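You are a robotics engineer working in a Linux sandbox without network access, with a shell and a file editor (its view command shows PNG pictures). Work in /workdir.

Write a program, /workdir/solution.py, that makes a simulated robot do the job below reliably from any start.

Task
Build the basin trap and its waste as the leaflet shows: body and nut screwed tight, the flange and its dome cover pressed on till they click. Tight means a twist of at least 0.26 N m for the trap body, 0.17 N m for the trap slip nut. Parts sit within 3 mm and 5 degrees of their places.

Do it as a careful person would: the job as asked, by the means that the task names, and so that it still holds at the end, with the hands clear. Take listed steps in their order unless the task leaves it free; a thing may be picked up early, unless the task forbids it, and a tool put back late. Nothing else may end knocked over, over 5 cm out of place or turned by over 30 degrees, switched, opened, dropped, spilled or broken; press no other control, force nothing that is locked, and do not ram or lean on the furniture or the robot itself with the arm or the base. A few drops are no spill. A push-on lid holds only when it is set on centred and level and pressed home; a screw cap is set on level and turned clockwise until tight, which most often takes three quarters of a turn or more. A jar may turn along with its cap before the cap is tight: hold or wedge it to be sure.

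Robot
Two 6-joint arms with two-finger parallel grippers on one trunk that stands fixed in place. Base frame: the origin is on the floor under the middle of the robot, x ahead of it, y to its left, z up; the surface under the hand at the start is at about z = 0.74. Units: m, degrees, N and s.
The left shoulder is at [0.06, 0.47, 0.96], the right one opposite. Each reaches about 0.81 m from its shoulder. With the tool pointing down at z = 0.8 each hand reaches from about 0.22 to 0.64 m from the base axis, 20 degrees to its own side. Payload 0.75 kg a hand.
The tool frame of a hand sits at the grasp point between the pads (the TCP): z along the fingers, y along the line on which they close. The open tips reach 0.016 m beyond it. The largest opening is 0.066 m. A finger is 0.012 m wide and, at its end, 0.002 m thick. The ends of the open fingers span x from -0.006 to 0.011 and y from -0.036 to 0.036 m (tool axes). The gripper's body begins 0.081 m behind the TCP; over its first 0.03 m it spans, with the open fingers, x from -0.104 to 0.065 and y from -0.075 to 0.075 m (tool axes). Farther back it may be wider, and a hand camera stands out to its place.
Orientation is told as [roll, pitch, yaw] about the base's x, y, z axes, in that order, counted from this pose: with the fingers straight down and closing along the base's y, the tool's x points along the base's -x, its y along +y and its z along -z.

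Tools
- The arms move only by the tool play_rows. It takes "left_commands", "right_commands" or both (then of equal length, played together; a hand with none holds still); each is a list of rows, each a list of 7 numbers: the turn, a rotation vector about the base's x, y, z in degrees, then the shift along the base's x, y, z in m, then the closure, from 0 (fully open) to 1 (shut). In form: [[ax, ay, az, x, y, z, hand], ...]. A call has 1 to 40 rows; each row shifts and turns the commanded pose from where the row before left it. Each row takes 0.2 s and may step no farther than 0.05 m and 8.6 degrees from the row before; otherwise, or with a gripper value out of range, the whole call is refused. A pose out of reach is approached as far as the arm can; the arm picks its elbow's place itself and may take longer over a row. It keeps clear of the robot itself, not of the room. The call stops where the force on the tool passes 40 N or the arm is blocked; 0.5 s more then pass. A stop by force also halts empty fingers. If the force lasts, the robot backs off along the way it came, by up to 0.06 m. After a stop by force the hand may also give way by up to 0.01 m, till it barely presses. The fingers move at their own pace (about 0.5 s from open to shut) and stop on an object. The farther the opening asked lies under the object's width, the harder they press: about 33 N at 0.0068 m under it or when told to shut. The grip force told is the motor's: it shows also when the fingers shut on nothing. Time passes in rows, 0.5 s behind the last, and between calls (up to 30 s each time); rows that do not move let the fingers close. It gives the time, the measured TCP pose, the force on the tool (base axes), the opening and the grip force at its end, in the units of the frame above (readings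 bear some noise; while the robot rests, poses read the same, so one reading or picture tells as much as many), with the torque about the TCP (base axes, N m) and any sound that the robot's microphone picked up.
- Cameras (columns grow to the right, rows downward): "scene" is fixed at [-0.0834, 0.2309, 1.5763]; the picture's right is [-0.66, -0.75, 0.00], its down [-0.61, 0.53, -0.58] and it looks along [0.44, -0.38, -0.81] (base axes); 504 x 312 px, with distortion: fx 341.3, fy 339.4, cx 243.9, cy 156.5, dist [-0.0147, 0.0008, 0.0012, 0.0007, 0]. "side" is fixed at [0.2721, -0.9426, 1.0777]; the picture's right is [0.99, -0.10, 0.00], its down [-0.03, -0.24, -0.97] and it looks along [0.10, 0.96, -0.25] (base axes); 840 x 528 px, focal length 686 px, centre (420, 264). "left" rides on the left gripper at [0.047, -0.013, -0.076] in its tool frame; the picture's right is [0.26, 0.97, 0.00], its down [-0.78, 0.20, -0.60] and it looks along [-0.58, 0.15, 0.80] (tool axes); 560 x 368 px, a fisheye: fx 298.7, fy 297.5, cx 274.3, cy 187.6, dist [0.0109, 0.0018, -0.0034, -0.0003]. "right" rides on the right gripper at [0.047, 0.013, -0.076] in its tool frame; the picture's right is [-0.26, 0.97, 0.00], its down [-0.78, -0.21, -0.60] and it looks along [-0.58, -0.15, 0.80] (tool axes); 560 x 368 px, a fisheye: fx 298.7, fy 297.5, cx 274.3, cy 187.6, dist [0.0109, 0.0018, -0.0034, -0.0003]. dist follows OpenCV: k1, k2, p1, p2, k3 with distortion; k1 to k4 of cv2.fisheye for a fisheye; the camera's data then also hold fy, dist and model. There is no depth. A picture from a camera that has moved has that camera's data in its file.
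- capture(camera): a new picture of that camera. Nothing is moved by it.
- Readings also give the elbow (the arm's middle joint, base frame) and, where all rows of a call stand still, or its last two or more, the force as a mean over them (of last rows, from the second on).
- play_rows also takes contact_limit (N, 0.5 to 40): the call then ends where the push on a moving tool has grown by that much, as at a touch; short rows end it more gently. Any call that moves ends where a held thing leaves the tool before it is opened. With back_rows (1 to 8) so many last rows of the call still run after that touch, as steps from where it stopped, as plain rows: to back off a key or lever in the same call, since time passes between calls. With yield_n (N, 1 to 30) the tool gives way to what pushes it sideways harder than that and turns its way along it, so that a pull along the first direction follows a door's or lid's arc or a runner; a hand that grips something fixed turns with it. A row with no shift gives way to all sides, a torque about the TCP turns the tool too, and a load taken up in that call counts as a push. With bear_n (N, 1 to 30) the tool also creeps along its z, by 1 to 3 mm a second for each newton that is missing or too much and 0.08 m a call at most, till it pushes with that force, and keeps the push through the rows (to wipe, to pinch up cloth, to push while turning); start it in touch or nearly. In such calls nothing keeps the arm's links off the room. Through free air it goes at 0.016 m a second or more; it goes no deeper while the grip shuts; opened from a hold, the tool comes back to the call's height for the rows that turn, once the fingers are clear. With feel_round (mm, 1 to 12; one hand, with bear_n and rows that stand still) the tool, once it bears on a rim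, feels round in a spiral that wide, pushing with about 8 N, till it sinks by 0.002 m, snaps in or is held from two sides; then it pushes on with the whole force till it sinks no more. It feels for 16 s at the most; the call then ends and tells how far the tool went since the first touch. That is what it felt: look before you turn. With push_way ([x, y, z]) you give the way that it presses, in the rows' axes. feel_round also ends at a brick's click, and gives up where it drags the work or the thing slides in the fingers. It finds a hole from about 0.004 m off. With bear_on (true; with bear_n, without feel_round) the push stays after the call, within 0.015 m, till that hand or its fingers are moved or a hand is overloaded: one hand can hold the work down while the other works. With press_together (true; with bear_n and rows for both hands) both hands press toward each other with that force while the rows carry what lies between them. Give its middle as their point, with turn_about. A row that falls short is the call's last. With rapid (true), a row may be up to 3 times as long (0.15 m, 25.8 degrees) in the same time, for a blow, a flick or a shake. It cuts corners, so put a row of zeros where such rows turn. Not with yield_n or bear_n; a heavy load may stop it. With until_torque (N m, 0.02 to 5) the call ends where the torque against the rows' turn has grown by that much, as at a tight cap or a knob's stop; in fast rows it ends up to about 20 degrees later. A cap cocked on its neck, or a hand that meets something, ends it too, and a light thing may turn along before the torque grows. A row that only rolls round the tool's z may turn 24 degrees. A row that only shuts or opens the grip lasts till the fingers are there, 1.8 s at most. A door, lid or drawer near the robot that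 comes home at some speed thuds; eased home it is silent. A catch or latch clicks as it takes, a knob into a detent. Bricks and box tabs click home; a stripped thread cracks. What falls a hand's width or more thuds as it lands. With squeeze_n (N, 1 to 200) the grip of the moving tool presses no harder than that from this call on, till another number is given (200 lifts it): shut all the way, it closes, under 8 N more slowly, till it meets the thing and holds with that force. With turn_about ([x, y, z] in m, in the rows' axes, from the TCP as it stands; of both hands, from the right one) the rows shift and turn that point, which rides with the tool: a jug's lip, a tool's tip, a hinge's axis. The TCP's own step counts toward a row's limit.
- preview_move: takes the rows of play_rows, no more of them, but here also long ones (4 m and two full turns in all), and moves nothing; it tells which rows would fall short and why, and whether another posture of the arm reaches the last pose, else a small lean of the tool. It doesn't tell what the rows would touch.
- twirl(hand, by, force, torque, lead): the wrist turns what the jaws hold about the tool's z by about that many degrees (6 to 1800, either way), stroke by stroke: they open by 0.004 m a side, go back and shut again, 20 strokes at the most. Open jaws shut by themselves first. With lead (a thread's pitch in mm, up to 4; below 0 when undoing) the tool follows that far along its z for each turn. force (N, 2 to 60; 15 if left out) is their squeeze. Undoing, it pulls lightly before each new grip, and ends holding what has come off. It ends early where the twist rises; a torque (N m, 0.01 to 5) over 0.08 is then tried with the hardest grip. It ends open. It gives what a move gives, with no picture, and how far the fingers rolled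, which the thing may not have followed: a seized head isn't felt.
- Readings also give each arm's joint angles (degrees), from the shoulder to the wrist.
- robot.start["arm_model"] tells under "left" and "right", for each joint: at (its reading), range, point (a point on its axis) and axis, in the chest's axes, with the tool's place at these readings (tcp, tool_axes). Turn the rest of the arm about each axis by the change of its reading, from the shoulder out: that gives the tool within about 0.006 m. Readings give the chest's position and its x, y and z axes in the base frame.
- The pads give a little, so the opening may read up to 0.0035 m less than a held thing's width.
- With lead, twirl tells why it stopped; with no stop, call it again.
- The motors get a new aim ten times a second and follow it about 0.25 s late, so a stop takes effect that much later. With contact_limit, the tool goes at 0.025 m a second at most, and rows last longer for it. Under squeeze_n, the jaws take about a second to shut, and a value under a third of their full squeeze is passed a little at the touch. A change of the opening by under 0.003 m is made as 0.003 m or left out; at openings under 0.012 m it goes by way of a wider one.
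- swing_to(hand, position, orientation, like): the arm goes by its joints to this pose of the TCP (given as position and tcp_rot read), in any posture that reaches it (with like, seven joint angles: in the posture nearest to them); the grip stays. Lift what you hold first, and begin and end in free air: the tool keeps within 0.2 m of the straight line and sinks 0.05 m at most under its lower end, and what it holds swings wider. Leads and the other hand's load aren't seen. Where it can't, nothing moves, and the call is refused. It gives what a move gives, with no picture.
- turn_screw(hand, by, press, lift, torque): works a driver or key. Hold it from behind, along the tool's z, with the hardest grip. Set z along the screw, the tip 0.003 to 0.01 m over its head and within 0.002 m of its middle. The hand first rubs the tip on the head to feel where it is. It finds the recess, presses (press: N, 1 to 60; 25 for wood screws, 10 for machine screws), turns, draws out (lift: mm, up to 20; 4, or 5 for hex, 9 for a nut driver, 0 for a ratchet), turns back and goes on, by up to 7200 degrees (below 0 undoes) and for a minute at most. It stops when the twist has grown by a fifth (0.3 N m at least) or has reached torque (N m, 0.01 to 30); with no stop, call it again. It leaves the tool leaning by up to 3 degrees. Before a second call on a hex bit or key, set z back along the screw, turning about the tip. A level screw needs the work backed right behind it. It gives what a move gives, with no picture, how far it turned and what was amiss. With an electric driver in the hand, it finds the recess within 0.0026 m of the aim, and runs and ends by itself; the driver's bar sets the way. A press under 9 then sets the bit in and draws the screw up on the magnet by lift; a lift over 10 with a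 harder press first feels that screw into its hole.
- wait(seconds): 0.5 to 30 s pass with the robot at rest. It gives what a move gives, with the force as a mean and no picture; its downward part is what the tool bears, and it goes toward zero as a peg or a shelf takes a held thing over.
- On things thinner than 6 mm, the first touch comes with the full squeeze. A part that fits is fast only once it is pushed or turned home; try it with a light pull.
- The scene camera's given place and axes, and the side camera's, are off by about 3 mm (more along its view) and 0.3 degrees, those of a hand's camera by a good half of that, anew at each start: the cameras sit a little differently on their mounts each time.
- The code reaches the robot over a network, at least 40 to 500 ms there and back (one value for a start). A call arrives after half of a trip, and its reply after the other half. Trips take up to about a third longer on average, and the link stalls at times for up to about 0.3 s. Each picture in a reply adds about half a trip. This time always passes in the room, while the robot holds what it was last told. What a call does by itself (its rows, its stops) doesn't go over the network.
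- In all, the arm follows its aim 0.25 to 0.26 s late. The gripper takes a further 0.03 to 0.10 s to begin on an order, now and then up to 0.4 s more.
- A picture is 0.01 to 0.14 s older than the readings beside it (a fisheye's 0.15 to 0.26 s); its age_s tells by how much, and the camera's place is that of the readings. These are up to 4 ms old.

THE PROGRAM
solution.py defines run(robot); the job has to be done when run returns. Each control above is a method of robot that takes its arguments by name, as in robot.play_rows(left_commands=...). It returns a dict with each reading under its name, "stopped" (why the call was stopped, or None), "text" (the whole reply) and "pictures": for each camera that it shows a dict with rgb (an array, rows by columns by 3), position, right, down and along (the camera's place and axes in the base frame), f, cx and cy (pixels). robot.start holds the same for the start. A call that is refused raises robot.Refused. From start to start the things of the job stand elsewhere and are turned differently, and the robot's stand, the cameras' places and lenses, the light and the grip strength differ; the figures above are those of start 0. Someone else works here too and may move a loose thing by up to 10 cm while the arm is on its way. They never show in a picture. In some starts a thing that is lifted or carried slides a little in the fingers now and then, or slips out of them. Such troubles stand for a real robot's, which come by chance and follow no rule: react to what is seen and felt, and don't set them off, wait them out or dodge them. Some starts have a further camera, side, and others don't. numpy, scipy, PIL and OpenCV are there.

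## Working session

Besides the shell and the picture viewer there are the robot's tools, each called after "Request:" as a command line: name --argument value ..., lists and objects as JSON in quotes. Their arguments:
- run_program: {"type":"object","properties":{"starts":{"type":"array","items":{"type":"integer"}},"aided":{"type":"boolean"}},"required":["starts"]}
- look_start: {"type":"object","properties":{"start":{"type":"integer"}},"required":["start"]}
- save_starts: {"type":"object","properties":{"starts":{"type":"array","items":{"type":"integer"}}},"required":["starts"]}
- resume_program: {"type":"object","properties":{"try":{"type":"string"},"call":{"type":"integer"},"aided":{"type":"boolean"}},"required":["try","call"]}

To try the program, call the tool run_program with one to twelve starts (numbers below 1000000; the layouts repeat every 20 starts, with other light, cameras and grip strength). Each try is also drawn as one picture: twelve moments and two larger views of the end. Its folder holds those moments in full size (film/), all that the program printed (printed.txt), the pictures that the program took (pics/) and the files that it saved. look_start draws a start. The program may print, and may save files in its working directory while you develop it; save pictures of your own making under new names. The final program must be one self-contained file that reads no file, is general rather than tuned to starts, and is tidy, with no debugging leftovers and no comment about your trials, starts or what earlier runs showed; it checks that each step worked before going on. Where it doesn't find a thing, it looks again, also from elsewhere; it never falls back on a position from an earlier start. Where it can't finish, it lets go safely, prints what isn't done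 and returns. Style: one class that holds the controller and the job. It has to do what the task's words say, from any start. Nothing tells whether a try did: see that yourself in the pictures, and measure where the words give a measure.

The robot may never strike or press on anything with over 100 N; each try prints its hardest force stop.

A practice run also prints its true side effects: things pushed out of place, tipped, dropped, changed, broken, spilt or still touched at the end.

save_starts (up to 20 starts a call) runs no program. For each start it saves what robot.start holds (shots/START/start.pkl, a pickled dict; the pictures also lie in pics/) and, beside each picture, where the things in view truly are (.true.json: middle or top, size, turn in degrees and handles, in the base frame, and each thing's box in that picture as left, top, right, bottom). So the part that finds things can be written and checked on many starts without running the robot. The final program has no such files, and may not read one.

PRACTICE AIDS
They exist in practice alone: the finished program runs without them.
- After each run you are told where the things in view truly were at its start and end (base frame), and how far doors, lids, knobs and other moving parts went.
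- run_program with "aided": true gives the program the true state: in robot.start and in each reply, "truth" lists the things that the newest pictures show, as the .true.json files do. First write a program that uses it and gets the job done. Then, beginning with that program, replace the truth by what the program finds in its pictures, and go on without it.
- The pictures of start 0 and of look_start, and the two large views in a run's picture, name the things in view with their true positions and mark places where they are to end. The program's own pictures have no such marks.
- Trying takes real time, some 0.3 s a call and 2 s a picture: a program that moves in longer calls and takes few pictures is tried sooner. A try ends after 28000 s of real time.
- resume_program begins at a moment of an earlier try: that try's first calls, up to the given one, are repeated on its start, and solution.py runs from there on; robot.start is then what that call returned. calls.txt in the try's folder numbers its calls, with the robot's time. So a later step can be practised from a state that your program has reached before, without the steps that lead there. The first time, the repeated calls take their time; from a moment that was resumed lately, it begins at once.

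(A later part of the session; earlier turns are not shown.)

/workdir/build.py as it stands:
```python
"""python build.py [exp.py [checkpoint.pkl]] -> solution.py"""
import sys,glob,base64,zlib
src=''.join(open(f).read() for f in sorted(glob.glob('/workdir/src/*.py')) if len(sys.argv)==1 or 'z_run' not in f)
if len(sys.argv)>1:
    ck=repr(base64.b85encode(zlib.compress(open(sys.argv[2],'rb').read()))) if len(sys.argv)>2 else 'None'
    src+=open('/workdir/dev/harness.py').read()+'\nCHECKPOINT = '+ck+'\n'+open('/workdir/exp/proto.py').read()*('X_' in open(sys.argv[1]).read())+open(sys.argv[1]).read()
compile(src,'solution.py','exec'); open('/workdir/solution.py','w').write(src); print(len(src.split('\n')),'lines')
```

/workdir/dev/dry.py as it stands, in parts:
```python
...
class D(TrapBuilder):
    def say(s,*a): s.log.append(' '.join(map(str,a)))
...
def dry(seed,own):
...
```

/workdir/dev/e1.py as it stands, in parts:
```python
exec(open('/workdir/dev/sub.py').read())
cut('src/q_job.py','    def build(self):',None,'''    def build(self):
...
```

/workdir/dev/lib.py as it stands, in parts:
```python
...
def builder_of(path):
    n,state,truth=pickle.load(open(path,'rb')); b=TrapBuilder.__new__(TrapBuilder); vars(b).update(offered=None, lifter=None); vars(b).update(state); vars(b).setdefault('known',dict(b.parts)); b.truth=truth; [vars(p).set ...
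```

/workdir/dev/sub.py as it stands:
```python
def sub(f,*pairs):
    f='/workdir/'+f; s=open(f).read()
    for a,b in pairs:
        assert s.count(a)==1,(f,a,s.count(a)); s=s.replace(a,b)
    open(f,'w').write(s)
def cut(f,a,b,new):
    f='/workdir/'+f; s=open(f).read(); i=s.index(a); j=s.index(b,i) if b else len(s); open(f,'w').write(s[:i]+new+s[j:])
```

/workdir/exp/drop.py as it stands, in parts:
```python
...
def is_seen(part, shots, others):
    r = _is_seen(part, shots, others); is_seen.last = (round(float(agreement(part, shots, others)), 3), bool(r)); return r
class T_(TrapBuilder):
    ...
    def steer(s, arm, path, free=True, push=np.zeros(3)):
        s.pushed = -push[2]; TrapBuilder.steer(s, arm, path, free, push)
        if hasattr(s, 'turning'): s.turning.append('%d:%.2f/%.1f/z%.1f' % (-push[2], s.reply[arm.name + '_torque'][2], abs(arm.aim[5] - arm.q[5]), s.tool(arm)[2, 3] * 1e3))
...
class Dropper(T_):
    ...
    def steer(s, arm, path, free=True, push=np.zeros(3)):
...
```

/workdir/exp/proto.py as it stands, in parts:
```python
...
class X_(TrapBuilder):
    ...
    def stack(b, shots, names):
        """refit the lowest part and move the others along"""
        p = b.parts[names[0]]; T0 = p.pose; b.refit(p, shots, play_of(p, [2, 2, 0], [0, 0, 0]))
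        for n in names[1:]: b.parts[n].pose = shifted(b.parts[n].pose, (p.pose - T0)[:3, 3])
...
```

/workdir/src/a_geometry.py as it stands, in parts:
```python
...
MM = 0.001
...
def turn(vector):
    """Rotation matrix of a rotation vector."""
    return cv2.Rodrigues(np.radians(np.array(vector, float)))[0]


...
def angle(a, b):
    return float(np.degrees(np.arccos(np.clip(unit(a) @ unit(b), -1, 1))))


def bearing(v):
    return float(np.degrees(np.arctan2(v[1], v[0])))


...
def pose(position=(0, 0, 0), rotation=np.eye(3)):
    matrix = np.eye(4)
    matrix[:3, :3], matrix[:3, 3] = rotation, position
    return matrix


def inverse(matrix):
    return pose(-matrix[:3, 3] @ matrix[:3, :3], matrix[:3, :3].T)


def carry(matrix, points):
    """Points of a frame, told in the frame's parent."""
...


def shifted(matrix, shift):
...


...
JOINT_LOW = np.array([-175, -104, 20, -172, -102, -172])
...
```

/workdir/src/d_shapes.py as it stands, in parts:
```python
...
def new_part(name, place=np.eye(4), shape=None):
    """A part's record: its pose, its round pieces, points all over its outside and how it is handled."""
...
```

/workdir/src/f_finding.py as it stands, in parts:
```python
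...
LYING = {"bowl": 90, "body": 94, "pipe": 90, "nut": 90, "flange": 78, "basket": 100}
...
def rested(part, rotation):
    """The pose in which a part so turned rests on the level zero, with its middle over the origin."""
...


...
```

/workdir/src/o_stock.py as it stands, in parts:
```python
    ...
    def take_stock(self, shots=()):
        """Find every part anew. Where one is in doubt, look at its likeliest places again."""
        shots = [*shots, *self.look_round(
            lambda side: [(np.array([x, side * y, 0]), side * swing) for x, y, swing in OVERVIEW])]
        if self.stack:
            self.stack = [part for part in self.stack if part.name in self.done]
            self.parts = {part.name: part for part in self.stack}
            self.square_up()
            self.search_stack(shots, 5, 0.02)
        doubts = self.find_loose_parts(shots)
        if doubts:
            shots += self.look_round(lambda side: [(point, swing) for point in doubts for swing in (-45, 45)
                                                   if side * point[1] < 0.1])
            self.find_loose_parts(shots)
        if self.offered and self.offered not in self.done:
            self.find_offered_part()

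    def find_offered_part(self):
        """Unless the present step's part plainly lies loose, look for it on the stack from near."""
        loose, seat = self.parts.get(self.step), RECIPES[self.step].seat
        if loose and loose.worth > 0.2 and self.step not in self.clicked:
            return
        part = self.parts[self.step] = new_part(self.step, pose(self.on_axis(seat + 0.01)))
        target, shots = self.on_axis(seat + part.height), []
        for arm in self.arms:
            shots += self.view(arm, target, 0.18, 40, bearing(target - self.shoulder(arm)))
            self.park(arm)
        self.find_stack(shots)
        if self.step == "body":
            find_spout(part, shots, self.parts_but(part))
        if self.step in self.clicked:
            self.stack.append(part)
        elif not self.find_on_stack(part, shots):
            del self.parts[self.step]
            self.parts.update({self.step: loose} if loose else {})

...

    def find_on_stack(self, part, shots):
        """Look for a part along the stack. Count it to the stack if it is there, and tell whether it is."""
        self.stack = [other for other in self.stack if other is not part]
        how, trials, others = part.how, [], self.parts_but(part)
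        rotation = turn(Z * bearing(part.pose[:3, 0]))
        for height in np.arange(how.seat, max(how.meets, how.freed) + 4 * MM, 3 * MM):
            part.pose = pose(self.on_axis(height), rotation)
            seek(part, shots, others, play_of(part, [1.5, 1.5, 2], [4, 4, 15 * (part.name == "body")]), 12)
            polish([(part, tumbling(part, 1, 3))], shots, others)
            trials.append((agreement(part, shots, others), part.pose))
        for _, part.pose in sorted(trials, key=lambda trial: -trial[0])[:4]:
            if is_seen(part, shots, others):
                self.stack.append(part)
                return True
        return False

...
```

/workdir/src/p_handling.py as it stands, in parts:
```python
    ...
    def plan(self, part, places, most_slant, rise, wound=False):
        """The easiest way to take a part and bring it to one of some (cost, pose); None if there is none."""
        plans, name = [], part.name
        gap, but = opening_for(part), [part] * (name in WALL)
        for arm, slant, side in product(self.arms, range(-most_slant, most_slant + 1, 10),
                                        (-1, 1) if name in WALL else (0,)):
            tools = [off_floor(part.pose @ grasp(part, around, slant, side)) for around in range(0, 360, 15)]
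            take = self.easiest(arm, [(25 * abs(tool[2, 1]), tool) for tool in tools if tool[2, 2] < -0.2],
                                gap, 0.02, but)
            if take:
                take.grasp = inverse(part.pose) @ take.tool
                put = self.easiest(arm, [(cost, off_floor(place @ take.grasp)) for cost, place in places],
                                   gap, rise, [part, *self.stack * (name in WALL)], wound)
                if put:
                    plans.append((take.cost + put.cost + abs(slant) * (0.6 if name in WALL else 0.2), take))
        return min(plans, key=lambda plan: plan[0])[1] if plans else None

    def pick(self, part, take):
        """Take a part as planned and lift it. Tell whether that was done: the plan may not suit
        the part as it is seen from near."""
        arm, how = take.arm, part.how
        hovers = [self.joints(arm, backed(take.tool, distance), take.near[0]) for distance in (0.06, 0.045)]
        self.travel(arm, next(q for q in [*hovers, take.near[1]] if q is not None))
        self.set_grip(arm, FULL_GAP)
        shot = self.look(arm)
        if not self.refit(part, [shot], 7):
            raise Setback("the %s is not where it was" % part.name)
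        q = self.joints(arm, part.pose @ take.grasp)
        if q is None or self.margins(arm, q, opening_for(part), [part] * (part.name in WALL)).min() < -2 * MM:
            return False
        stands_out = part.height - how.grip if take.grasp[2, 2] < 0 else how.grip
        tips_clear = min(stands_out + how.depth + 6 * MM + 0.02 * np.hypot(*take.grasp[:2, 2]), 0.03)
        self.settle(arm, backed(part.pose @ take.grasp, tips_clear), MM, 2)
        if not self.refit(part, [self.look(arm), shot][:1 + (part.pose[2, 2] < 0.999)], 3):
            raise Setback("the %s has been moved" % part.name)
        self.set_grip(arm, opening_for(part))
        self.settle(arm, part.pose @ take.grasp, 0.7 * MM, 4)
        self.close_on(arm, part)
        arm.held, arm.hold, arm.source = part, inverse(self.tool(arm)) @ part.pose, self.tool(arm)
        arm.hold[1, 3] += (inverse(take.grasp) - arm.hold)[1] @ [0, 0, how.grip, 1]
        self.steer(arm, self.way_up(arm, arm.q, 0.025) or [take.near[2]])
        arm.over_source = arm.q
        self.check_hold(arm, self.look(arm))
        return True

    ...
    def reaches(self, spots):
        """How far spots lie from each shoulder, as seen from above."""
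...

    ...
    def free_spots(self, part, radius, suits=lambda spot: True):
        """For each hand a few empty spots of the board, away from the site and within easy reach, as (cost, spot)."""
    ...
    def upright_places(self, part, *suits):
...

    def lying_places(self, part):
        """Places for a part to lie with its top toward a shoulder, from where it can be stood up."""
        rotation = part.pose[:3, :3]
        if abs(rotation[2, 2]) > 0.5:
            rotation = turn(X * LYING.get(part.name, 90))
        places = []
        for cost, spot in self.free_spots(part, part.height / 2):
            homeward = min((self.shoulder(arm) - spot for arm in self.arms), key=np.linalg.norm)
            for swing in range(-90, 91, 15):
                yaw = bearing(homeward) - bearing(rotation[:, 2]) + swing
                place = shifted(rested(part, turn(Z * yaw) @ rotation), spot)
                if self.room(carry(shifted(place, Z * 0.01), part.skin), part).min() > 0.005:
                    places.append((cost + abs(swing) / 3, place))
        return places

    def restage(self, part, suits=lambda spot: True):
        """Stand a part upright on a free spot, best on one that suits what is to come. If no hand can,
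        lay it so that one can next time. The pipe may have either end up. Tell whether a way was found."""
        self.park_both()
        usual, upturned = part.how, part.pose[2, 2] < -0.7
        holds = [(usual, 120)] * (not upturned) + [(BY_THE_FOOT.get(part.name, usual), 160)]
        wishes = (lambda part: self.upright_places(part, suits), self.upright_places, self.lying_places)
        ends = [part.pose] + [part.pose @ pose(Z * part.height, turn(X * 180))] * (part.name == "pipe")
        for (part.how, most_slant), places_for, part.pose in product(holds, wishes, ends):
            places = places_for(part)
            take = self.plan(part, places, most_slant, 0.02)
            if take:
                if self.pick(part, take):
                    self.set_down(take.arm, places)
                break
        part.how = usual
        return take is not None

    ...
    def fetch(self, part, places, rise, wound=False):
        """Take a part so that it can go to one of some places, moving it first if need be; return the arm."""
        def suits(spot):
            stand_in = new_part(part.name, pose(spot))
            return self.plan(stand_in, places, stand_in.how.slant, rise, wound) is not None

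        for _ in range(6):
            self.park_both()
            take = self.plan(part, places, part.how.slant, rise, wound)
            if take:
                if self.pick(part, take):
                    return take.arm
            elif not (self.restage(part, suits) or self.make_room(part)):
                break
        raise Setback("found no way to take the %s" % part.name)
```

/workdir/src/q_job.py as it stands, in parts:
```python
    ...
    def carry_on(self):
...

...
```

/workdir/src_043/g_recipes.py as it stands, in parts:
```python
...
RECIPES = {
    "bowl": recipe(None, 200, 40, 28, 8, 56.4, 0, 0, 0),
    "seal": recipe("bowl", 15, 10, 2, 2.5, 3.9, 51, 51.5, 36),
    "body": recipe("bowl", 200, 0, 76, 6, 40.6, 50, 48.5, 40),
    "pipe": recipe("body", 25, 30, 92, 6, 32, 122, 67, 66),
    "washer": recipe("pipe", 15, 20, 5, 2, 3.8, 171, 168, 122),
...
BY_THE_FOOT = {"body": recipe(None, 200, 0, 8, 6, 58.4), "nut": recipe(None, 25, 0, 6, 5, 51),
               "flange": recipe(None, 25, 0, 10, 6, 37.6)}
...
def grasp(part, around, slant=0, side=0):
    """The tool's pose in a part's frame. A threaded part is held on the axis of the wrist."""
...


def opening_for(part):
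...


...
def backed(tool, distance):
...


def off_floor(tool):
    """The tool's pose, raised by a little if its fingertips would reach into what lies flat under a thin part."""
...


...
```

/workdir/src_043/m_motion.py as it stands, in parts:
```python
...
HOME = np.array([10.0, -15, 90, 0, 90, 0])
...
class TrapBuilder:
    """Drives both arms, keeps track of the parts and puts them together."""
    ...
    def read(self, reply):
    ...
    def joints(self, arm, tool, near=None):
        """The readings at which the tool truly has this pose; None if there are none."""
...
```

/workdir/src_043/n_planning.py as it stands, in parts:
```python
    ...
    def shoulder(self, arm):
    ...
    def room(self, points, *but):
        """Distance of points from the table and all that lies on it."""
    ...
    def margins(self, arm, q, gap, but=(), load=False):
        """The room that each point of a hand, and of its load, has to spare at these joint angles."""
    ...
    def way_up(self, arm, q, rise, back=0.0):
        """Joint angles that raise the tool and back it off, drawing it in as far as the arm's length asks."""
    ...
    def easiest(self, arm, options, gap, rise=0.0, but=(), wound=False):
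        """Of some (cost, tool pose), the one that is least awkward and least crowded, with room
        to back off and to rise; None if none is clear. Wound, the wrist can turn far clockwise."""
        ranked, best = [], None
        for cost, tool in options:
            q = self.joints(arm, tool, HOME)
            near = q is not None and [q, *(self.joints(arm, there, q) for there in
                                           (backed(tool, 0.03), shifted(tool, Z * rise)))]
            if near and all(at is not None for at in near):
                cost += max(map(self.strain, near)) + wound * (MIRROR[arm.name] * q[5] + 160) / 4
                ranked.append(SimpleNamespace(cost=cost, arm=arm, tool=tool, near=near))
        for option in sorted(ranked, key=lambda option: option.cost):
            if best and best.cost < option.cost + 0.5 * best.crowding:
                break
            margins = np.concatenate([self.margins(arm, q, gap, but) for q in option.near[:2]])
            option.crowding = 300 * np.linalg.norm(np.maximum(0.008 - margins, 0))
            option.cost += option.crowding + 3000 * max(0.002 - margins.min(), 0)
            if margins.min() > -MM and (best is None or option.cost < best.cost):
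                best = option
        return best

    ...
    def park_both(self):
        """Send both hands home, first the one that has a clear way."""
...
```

```bash
cd /workdir && grep -H "inspect pipe" runs/04*/printed.txt | sed -E 's/runs\/([0-9a-z_]+).*inspect pipe at \[[^,]*,[^,]*, ([0-9.]+)\] tilt [0-9.]+ \(([-0-9.]+),.*/\1 \2 \3/' | tr '\n' ';'; echo; grep -H "brought to" runs/04[1-6]*/printed.txt | sed -E 's/runs\/([0-9a-z_]+).*brought to (\[[^]]*\]) q \[(.*)\]/\1 \3/' | awk '$4+0<42 && $4+0>0 {print $1, $4}' | tr '\n' ';'
cat > /tmp/e.py <<'E'
exec(open('/workdir/dev/sub.py').read())
sub('src/p_handling.py',
('''                if put:
                    plans.append(''','''                if put:
                    take.stretched = min(q[2] for q in put.near) < JOINT_LOW[2] + 12
                    plans.append('''),
('''        self.steer(arm, self.way_up(arm, arm.q, 0.025) or [take.near[2]])
        arm.over_source = arm.q
''','''        lift = self.way_up(arm, arm.q, 0.025) or [take.near[2]]
        arm.over_source = lift[-1]
        self.steer(arm, lift)
'''),
('''        rotation = part.pose[:3, :3]
        if abs(rotation[2, 2]) > 0.5:
            rotation = turn(X * LYING.get(part.name, 90))
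        places = []
''','''        rotation, rolls, places = part.pose[:3, :3], [0], []
        if abs(rotation[2, 2]) > 0.5:
            rotation, rolls = turn(X * LYING.get(part.name, 90)), range(0, 360, 30 if len(part.pieces) == 1 else 360)
'''),
('''                    places.append((cost + abs(swing) / 3, place))
''','''                    places += [(cost + abs(swing) / 3, place @ pose(rotation=turn(Z * roll))) for roll in rolls]
'''),
('''        """Take a part so that it can go to one of some places, moving it first if need be; return the arm."""
        def suits(spot):
            stand_in = new_part(part.name, pose(spot))
            return self.plan(stand_in, places, stand_in.how.slant, rise, wound) is not None

        for _ in range(6):
            self.park_both()
            take = self.plan(part, places, part.how.slant, rise, wound)
            if take:
''','''        """Take a part so that it can go to one of some places; return the arm. Move it first if need be,
        or if the arm would have no length to spare for the part's turning in the fingers."""
        def suits(spot):
            take = self.plan(new_part(part.name, pose(spot)), places, RECIPES[part.name].slant, rise, wound)
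            return take and not take.stretched

        for attempt in range(6):
            self.park_both()
            take = self.plan(part, places, part.how.slant, rise, wound)
            if take and take.stretched and attempt < 2 and self.restage(part, suits):
                continue
            if take:
'''))
sub('src/o_stock.py',
('''            self.find_offered_part()

''','''            self.find_offered_part()
        if len(self.stack) == 1:
            self.stack, self.done, self.offered = [], [], None

'''),
('''        """Find every part anew. Where one is in doubt, look at its likeliest places again."""
''','''        """Find every part anew. Where one is in doubt, look at its likeliest places again.
        A bare bowl counts as loose, since it may have been moved off its site."""
'''),
('''        elif not self.find_on_stack(part, shots):
''','''        elif not self.find_on_stack(part, shots, 0.15 if loose and loose.worth > 0.15 else 0):
'''),
('''    def find_on_stack(self, part, shots):
        """Look for a part along the stack. Count it to the stack if it is there, and tell whether it is."""
''','''    def find_on_stack(self, part, shots, least=0.0):
        """Look along the stack for a part that fits at least so well. If it is there, count it to the stack;
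        tell whether it is."""
'''),
('''        for _, part.pose in sorted(trials, key=lambda trial: -trial[0])[:4]:
            if is_seen(part, shots, others):
''','''        for worth, part.pose in sorted(trials, key=lambda trial: -trial[0])[:4]:
            if worth > least and is_seen(part, shots, others):
'''))
E
python /tmp/e.py && python build.py && python dev/lint.py
```

```text
041_start43 66.5 0.231;041_start46 66.0 0.211;041_start48 66.4 0.23;041_start49 66.1 0.188;041_start52 66.6 0.205;041_start55 66.3 0.208;041_start61 66.4 0.223;041_start64 66.2 0.235;042_start68 66.7 0.171;042_start70 66.5 0.181;042_start71 66.4 0.186;042_start73 66.4 0.213;042_start77 67.3 0.234;042_start78 66.2 0.221;042_start79 66.3 0.21;046_start100 115.0 0.121;046_start100 80.0 0.103;046_start100 68.3 0.109;046_start104 66.2 0.222;046_start105 66.5 0.196;046_start106 66.4 0.225;046_start112 66.2 0.175;046_start114 66.2 0.19;046_start117 66.7 0.199;
041_start46 25.;042_start77 41.;046_start114 35.;046_start114 40.;046_start114 37.;046_start114 41.;046_start117 35.;046_start117 30.;046_start117 41.;2054 lines
unused def run
unused def __init__
undefined set()
unknown self. set()
long []
```

```bash
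cd /workdir && cat > dev/t_ck.py <<'E'
import sys; sys.argv=sys.argv[:1]
exec(open('/workdir/dev/dry.py').read())
for ck in ('046_start112/ck_15_flange.pkl','046_start117/ck_21_dome.pkl','046_start117/ck_05_seal.pkl'):
    b=builder_of('/workdir/runs/'+ck); b.__class__=D; b.rng=np.random.default_rng(0); b.log=[]; b.move_at=None
    if 'seal' in ck: b.stack,b.done,b.offered=[],[],None
    t=time.time()
    try: b.carry_on()
    except Exception as e: b.say('FAIL',e,[f.name for f in traceback.extract_tb(e.__traceback__)][-5:])
    print(ck,len(b.done),'t%d'%(time.time()-t),' '.join(b.log),flush=True)
E
export OMP_NUM_THREADS=1; (python dev/t_ck.py; python dev/dry.py 0 6 own) > /tmp/d1.txt 2>&1 & python dev/dry.py 6 15 own > /tmp/d2.txt 2>&1; wait; cut -c1-260 /tmp/d1.txt /tmp/d2.txt
```

```text
046_start112/ck_15_flange.pkl 7 t43 flange: set flange 78 [ -92. -218.] set flange 78 [ -92. -218.] set flange 78 [ -92. -218.] set flange 78 [ -92. -218.] set flange 78 [ -92. -218.] set flange 78 [ -92. -218.] FAIL found no way to take the flange ['carry_on'
046_start117/ck_21_dome.pkl 10 t13 dome: set dome 0 [-112.  -96.]
046_start117/ck_05_seal.pkl 10 t34 bowl: set bowl 0 [-112.   12.] seal: body: set body 0 [-112. -204.] pipe: washer: ring: nut: flange: basket: dome:
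0 L0 OK t35 reach [0.53 0.51] bowl: set nut 0 [ -52. -144.] set bowl 0 [-112.   60.] seal: NOVIEW seal body: pipe: washer: ring: nut: flange: basket: dome:
1 L1 OK t26 reach [0.53 0.57] bowl: set bowl 0 [-112.   12.] seal: body: set body 0 [ -16. -216.] pipe: washer: ring: nut: flange: basket: dome:
2 L2 OK t27 reach [0.52 0.53] bowl: set bowl 0 [-76.   0.] seal: NOVIEW seal body: set body 0 [ 20. 120.] pipe: washer: ring: nut: flange: basket: dome:
3 L3 OK t27 reach [0.52 0.57] bowl: set bowl 0 [-112.   24.] seal: body: set body 0 [  44. -216.] pipe: washer: ring: nut: flange: basket: dome:
4 L4 OK t25 reach [0.58 0.52] bowl: set nut 0 [-112.   24.] set bowl 0 [-112. -108.] seal: body: set body 0 [  -4. -204.] pipe: washer: ring: nut: flange: basket: dome:
5 L5 OK t26 reach [0.52 0.52] bowl: set bowl 0 [-112.  -84.] seal: body: set body 0 [-112. -216.] pipe: washer: ring: nut: flange: basket: dome:
6 L6 OK t31 reach [0.54 0.58] bowl: set bowl 0 [-112.   72.] seal: body: set body 0 [  8. 156.] pipe: washer: ring: nut: flange: basket: dome:
7 L8 OK t42 reach [0.52 0.53] bowl: set bowl 0 [-112.   48.] seal: body: SETBACK body: SETBACK body: set body 0 [ -52. -144.] pipe: washer: ring: nut: flange: basket: dome: 
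     body: the body cannot be brought to its place as it is held ['fetch', 'restage', 'set_down', 'set_down', 'bring'] 
     body: the body cannot be brought to its place as it is held ['fetch', 'restage', 'set_down', 'set_down', 'bring']
8 L9 OK t38 reach [0.52 0.55] bowl: set bowl 0 [-112.   60.] seal: body: set body 0 [ -64. -144.] pipe: set pipe 0 [-112. -144.] washer: ring: nut: flange: basket: dome:
9 L10 OK t30 reach [0.52 0.53] bowl: set bowl 0 [-112.   48.] seal: body: set body 0 [  8. -96.] pipe: washer: ring: nut: flange: basket: dome:
10 L11 OK t24 reach [0.56 0.52] bowl: set bowl 0 [-112.  -36.] seal: body: set body 0 [ -28. -144.] pipe: washer: ring: nut: flange: basket: dome:
11 L12 OK t27 reach [0.58 0.46] bowl: set bowl 0 [-112.   72.] seal: body: set body 0 [-112. -204.] pipe: washer: ring: nut: flange: basket: dome:
12 L13 OK t24 reach [0.56 0.52] bowl: set bowl 0 [-112.  -84.] seal: body: set body 0 [   8. -216.] pipe: washer: ring: nut: flange: basket: dome:
13 L14 OK t23 reach [0.63 0.52] bowl: set nut 0 [ -40. -228.] set bowl 0 [-112.  -24.] seal: body: set body 0 [-112. -156.] pipe: washer: ring: nut: flange: basket: dome:
14 L15 OK t24 reach [0.57 0.52] bowl: set bowl 0 [-112.   60.] seal: body: set body 0 [-40. -72.] pipe: washer: ring: nut: flange: basket: dome:
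```

```bash
cd /workdir && cat > dev/t_ck2.py <<'E'
import sys; sys.argv=sys.argv[:1]
exec(open('/workdir/dev/dry.py').read())
b=builder_of('/workdir/runs/046_start112/ck_15_flange.pkl'); b.__class__=D; b.rng=np.random.default_rng(0); b.log=[]; b.move_at=None
p=b.parts['flange']; b.site=b.stack[0].pose[:3,3]*[1,1,0]
b.restage(p); print(p.pose, 'stack',b.site, [ (bearing(b.shoulder(a)-p.pose[:3,3]), b.reaches(p.pose[None,:3,3]).ravel()) for a in b.arms], bearing(p.pose[:3,2]))
b.park_both()
for how in (p.how,BY_THE_FOOT['flange']):
  p.how=how
  for arm in b.arms:
    for slant in range(-120,121,10):
        tools=[off_floor(p.pose@grasp(p,a,slant,0)) for a in range(0,360,15)]
        opts=[(25*abs(t[2,1]),t) for t in tools if t[2,2]<-.2]
        qs=[b.joints(arm,t,HOME) for _,t in opts]
        ms=[b.margins(arm,q,opening_for(p)).min()*1e3 for q in qs if q is not None]
        if ms: print(arm.name,slant,len(opts),np.round(sorted(ms)[::-1][:4],1))
E
OMP_NUM_THREADS=1 python dev/t_ck2.py; OMP_NUM_THREADS=1 python dev/upt.py 2>&1 | head -3 | cut -c1-250
```

```text
[[-0.27 -0.37 -0.89 -0.09]
 [ 0.83  0.38 -0.41 -0.22]
 [ 0.49 -0.85  0.21  0.02]
 [ 0.    0.    0.    1.  ]] stack [-0.11  0.07  0.  ] [(106.57293549890217, array([0.86, 0.27])), (-154.97278217172038, array([0.86, 0.27]))] -154.97278217165953
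right -120 9 [4.3 4.3 3.1 3.1]
right -110 9 [4.2 4.2 3.2 0.2]
right -100 11 [ 4.2  3.5 -2.3 -2.4]
right -90 11 [ 4.2  4.1 -1.9 -9. ]
right -80 11 [  4.3   1.8  -6.3 -18.4]
right -70 11 [ -4.3  -5.8 -19.5 -26. ]
right -60 11 [-15.1 -25.5 -33.3 -36.5]
right -50 11 [-40.8 -40.8 -48.4 -52.4]
right -40 11 [-67.4 -67.4 -71.2 -72.4]
right -30 11 [-79.5 -88.2 -89.  -92.1]
right -20 11 [ -85.7  -88.3  -94.9 -103.8]
right 20 11 [-69.4 -71.7 -72.9 -82.8]
right 30 11 [-56.8 -61.2 -64.4 -64.6]
right 40 11 [-42.2 -42.5 -47.3 -48.3]
right 50 11 [-25.7 -31.7 -32.1 -33.8]
right 60 11 [-17.8 -21.3 -23.2 -25.5]
right 70 11 [ -4.8  -8.5 -10.4 -10.5]
right 80 11 [ 4.2  4.2 -1.3 -2.7]
right 90 11 [ 4.2  4.2  4.1 -1.9]
right 100 11 [4.3 4.3 4.3 3.5]
right 110 9 [4.3 4.3 4.3 3.2]
right 120 9 [ 4.3  4.3  4.3 -2.9]
right -120 9 [ 5.9  5.9 -0.1 -0.1]
right -110 9 [6.1 6.1 0.1 0.1]
right -100 11 [6.6 6.6 0.5 0.5]
right -90 11 [7.1 7.1 1.2 1.2]
right -80 11 [  7.2   2.    0.6 -10.8]
right -70 11 [  2.8  -9.2 -10.3 -22.9]
right -60 11 [-21.  -21.  -31.5 -33.7]
right -50 11 [-46.7 -46.7 -54.5 -54.5]
right -40 11 [-68.1 -71.  -71.7 -73.5]
right -30 11 [-76.  -82.3 -84.4 -86.2]
right -20 11 [-78.5 -86.1 -92.8 -94.6]
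right -10 13 [ -77.9  -89.4 -100.6 -113.5]
right 10 13 [-51.4 -53.8 -59.7 -61.3]
right 20 11 [-46.4 -47.8 -49.  -57.7]
right 30 11 [-36.8 -36.9 -39.7 -45.1]
right 40 11 [-26.1 -26.6 -27.6 -29.2]
right 50 11 [-12.3 -13.4 -15.6 -18.9]
right 60 11 [-3.5 -4.  -6.3 -9.3]
right 70 11 [ 2.5  1.8 -2.7 -2.8]
right 80 11 [7.3 7.3 2.  0.3]
right 90 11 [7.2 7.2 7.2 1.2]
right 100 11 [7.2 6.6 6.6 0.5]
right 110 9 [7.  6.1 6.1 0.1]
right 120 9 [ 6.9  1.3  1.3 -9.2]
flange [-0.034, -0.185, 0] right slant 110 lean 70 cost 7 -> tilt 78 at [-107. -213.   20.] | right slant 40 lean 45 cost 23 -> tilt 0 at [-112. -216.    0.] | t5
flange [0.06, 0.09, 0] right slant 120 lean 60 cost 15 -> tilt 78 at [-107. -213.   20.] | right slant 40 lean 45 cost 23 -> tilt 0 at [-112. -216.    0.] | t5
flange [-0.04, 0.31, -0.008] left slant 120 lean 60 cost 5 -> tilt 78 at [ 17. 177.  20.] | left slant 40 lean 38 cost 15 -> tilt 0 at [-112. -156.    0.] | t5
```

```bash
cd /workdir && cat > /tmp/e.py <<'E'
exec(open('/workdir/dev/sub.py').read())
cut('src/p_handling.py','    def lying_places(self, part):','    def restage(','''    def lying_places(self, part):
        """Places for a part to lie with its top toward a shoulder, best ones from where it can be stood up."""
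        rotation, rolls, places, upright = part.pose[:3, :3], [0], [], self.upright_places(part)
        if abs(rotation[2, 2]) > 0.5:
            rotation, rolls = turn(X * LYING.get(part.name, 90)), range(0, 360, 30 if len(part.pieces) == 1 else 360)
        for (cost, spot), swing in product(self.free_spots(part, part.height / 2), range(-90, 91, 30)):
            homeward = min((self.shoulder(arm) - spot for arm in self.arms), key=np.linalg.norm)
            yaw = bearing(homeward) - bearing(rotation[:, 2]) + swing
            place = shifted(rested(part, turn(Z * yaw) @ rotation), spot)
            if self.room(carry(shifted(place, Z * 0.01), part.skin), part).min() > 0.005:
                cost += abs(swing) / 3 + 100 * (self.plan(new_part(part.name, place), upright, 120, 0.02) is None)
                places += [(cost, place @ pose(rotation=turn(Z * roll))) for roll in rolls]
        return places

''')
E
python /tmp/e.py && python build.py && python dev/lint.py; export OMP_NUM_THREADS=1; (python dev/t_ck.py) > /tmp/d1.txt 2>&1 & 
cat > dev/t_l8.py <<'E'
import sys; sys.argv=sys.argv[:1]
exec(open('/workdir/dev/dry.py').read())
_b=TrapBuilder.bring
def bring(s,arm,places,rise,wound=False):
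    try: return _b(s,arm,places,rise,wound)
    except Setback:
        part=arm.held; out=[]
        for cost,place in places:
            tool=off_floor(place@inverse(arm.hold)); q=s.joints(arm,tool,HOME)
            if q is None: continue
            near=[q,*(s.joints(arm,t,q) for t in (backed(tool,.03),shifted(tool,Z*rise)))]
            if any(x is None for x in near): out.append('x'); continue
            m=np.concatenate([s.margins(arm,x,opening_for(part),[]) for x in near[:2]])
            out.append((round(m.min()*1e3,1),int(m.argmin()),len(m),q.round().tolist()))
        print('slant',angle(inverse(arm.hold)[:3,2],-Z),sorted([o for o in out if o!='x'])[::-1][:4],out.count('x')); raise
TrapBuilder.bring=bring
dry(7,True)
E
python dev/t_l8.py 2>&1 | cut -c1-400; wait; cut -c1-260 /tmp/d1.txt
```

```text
2054 lines
unused def run
unused def __init__
undefined set()
unknown self. set()
long []
slant 70.93047036163938 [(np.float64(-1.5), 612, 1360, [23.0, 30.0, 141.0, 136.0, 64.0, 7.0]), (np.float64(-1.5), 612, 1360, [17.0, 36.0, 120.0, 80.0, 72.0, 27.0]), (np.float64(-1.5), 612, 1360, [16.0, 32.0, 133.0, 111.0, 64.0, 16.0]), (np.float64(-1.5), 612, 1360, [12.0, 36.0, 122.0, 90.0, 68.0, 25.0])] 6
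slant 71.29494021942482 [(np.float64(-3.1), 644, 1360, [22.0, 31.0, 140.0, 135.0, 64.0, 8.0]), (np.float64(-3.1), 644, 1360, [17.0, 37.0, 119.0, 79.0, 73.0, 28.0]), (np.float64(-3.1), 644, 1360, [15.0, 33.0, 132.0, 110.0, 64.0, 17.0]), (np.float64(-3.1), 644, 1360, [12.0, 36.0, 121.0, 89.0, 69.0, 26.0])] 5
7 L8 OK t36 reach [0.52 0.53] bowl: set bowl 0 [-112.   48.] seal: body: SETBACK body: SETBACK body: set body 0 [ -52. -144.] pipe: washer: ring: nut: flange: basket: dome: 
     body: the body cannot be brought to its place as it is held ['restage', 'set_down', 'set_down', 'bring', 'bring'] 
     body: the body cannot be brought to its place as it is held ['restage', 'set_down', 'set_down', 'bring', 'bring']
046_start112/ck_15_flange.pkl 10 t157 flange: set flange 78 [ -90. -230.] set flange 0 [-112.  -96.] basket: dome:
046_start117/ck_21_dome.pkl 10 t11 dome: set dome 0 [-112.  -96.]
046_start117/ck_05_seal.pkl 10 t29 bowl: set bowl 0 [-112.   12.] seal: body: set body 0 [-112. -204.] pipe: washer: ring: nut: flange: basket: dome:
```

```bash
cd /workdir && grep -n "HAND_MARGIN" -B14 -A12 src/d_shapes.py | sed -n 1,70p
```

```text
184-    for side in (-1, 1):
185-        cuts = finger_cuts(0, side)
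186-        cuts = np.linspace(cuts, np.roll(cuts, 1, 1), 3, endpoint=False)
187-        points.append(np.linspace(cuts[:, :-1], cuts[:, 1:], 3, endpoint=False).reshape(-1, 3))
188-        sides += [side] * len(points[-1])
189-    for low, high in HOUSING:
190-        grid = np.stack(np.meshgrid(*[np.linspace(a, b, int((b - a) / 0.025) + 2) for a, b in zip(low, high)]), -1)
191-        points.append(grid[((grid == low) | (grid == high)).any(-1)])
192-        sides += [0] * len(points[-1])
193-    return np.vstack(points), np.outer(sides, Y)
194-
195-
196-HAND_POINTS, HAND_SIDES = hand_cloud()
197-# Away from the fingertips the hand's shape is known less well, so it keeps more room there.
198:HAND_MARGIN = np.clip(-0.1 * HAND_POINTS[:, 2], 0, 0.008)
199-
200-
201-def hand_points(tool, gap):
202-    return carry(tool, HAND_POINTS + HAND_SIDES * gap / 2)
```

```bash
cd /workdir && cat > /tmp/e.py <<'E'
exec(open('/workdir/dev/sub.py').read())
sub('src/n_planning.py',
('''        to back off and to rise; None if none is clear. Wound, the wrist can turn far clockwise."""
        ranked, best = [], None
''','''        to back off and to rise; None if none is clear. Wound, the wrist can turn far clockwise.
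        A part lies in the fingers a little otherwise than planned, so a loaded hand makes do with less room."""
        ranked, best, least = [], None, (-4 if arm.held else -1) * MM
'''),
('margins.min() > -MM and','margins.min() > least and'))
E
python /tmp/e.py && python build.py && python dev/lint.py; export OMP_NUM_THREADS=1; (python dev/dry.py 7 8 own; python dev/dry.py 15 19 own; python dev/dry.py 100 107) > /tmp/d1.txt 2>&1 & python dev/dry.py 107 119 > /tmp/d2.txt 2>&1; wait; cut -c1-250 /tmp/d1.txt /tmp/d2.txt
```

```text
2055 lines
unused def run
unused def __init__
undefined set()
unknown self. set()
long []
7 L8 OK t34 reach [0.52 0.53] bowl: set bowl 0 [-112.   48.] seal: body: set body 0 [ -52. -144.] pipe: washer: ring: nut: flange: basket: dome:
15 L16 OK t39 reach [0.59 0.53] bowl: set nut 0 [-112. -228.] set bowl 0 [-112.  -96.] seal: body: set body 0 [  -4. -216.] pipe: washer: ring: nut: flange: basket: set basket 0 [-124.   36.] dome:
16 L17 OK t31 reach [0.52 0.57] bowl: set bowl 0 [-112.   12.] seal: body: set body 0 [-112. -204.] pipe: washer: ring: nut: flange: basket: dome:
17 L18 OK t33 reach [0.51 0.53] bowl: set bowl 0 [-112.  -48.] seal: body: set body 0 [ -16. -204.] pipe: washer: ring: nut: flange: basket: dome:
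18 L19 OK t95 reach [0.52 0.57] bowl: set nut 0 [-40.  60.] set bowl 0 [-112.  -84.] seal: body: set body 94 [   6. -116.] set body 0 [  -4. -156.] pipe: washer: ring: nut: flange: basket: dome:
100 L5 OK t35 reach [0.52 0.52] bowl: set bowl 0 [-112.  -84.] seal: (moved body [   5. -128.   41.] ) body: pipe: set pipe 0 [20. 96.] washer: ring: nut: flange: basket: dome:
101 L6 OK t30 reach [0.6  0.52] bowl: set bowl 0 [-112.    0.] seal: body: set body 0 [  8. 156.] set body 0 [-112. -216.] pipe: washer: ring: nut: flange: basket: dome:
102 L8 OK t30 reach [0.5  0.55] bowl: set bowl 0 [-112.   72.] seal: body: pipe: washer: ring: nut: flange: basket: dome:
103 L9 OK t26 reach [0.55 0.51] bowl: seal: body: pipe: washer: ring: (moved nut [-107. -143.   12.] ) nut: flange: basket: dome:
104 L10 OK t34 reach [0.52 0.53] bowl: set bowl 0 [-112.   48.] seal: (moved body [ 25. -85.  27.] ) body: set body 0 [ -28. -216.] pipe: washer: ring: nut: flange: basket: dome:
105 L11 OK t29 reach [0.56 0.52] bowl: set nut 0 [-112. -156.] set bowl 0 [-112.  -36.] seal: (moved body [  29. -162.   41.] ) body: pipe: washer: ring: nut: flange: basket: dome:
106 L12 OK t31 reach [0.58 0.46] bowl: set bowl 0 [-112.   72.] seal: body: set body 0 [ -64. -144.] pipe: washer: ring: nut: flange: basket: dome:
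107 L13 OK t34 reach [0.56 0.52] bowl: set nut 0 [-112.   36.] set bowl 0 [-112.  -84.] seal: body: set body 0 [-112. -216.] pipe: washer: ring: nut: flange: basket: dome:
108 L14 OK t27 reach [0.63 0.52] bowl: set bowl 0 [-112.  -24.] seal: body: set body 0 [  -4. -180.] pipe: washer: ring: nut: flange: basket: dome:
109 L15 OK t30 reach [0.57 0.52] bowl: set bowl 0 [-112.   60.] seal: (moved body [  59. -190.   41.] ) body: pipe: washer: ring: nut: flange: basket: dome:
110 L16 OK t31 reach [0.52 0.6 ] (moved bowl [11. 70. 25.] ) bowl: set bowl 0 [-112.  -12.] seal: body: set body 0 [  8. 156.] pipe: washer: ring: nut: flange: basket: dome:
111 L17 OK t30 reach [0.52 0.57] bowl: set bowl 0 [-112.   12.] seal: body: set body 0 [-112. -180.] pipe: washer: ring: nut: flange: basket: dome:
112 L18 OK t38 reach [0.52 0.52] bowl: set nut 0 [ -64. -168.] set bowl 0 [-112.  -60.] seal: body: set body 0 [-76.  60.] pipe: washer: ring: nut: flange: basket: dome:
113 L19 OK t34 reach [0.52 0.57] bowl: set nut 0 [ 8. 96.] set bowl 0 [-112.  -84.] seal: body: set body 0 [-76.  36.] pipe: washer: ring: nut: flange: basket: dome:
114 L0 OK t32 reach [0.53 0.51] bowl: set bowl 0 [-112.   60.] seal: NOVIEW seal body: pipe: washer: ring: nut: flange: basket: dome:
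115 L1 OK t32 reach [0.53 0.57] bowl: set bowl 0 [-112.   12.] seal: body: set body 0 [ -28. -192.] pipe: washer: ring: (moved nut [ -21. -118.   12.] ) nut: flange: basket: dome:
116 L2 OK t32 reach [0.52 0.53] bowl: set nut 0 [ -52. -216.] set bowl 0 [-76.   0.] seal: NOVIEW seal body: pipe: washer: ring: nut: flange: basket: dome:
117 L3 OK t29 reach [0.52 0.57] bowl: set bowl 0 [-112.   24.] seal: body: pipe: washer: ring: nut: flange: basket: dome:
118 L4 OK t30 reach [0.58 0.52] bowl: set nut 0 [ -28. -228.] set bowl 0 [-112. -108.] seal: body: set body 0 [   8. -144.] pipe: washer: ring: nut: flange: basket: dome:
```

```bash
cd /workdir && python build.py && cp -r src src_047 && head -30 solution.py && grep -n "print(" solution.py
```

```text
2055 lines
"""Builds the basin trap and its waste in the order of the leaflet.

Lengths are in metres and angles in degrees unless a comment says otherwise. Poses are 4 x 4 matrices,
told from the middle of the work board's top. Each arm is calibrated against the outline of that board,
and each part is located by fitting its shape to the hand cameras' pictures.
"""
from collections import Counter
from contextlib import suppress
from itertools import groupby, product
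from types import SimpleNamespace

import cv2
import numpy as np
from scipy.linalg import block_diag
from scipy.spatial import cKDTree
from scipy.spatial.transform import Rotation

MM = 0.001
X, Y, Z = np.eye(3)
HANDS = ("left", "right")


# ------------------------------------------------------------------ poses

def unit(v):
    return v / (np.linalg.norm(v, axis=-1, keepdims=True) + 1e-12)


def turn(vector):
    """Rotation matrix of a rotation vector."""
2045:                print("Setback:", setback)
2049:        print("Not done:", ", ".join(name for name in RECIPES if name not in self.done))
```

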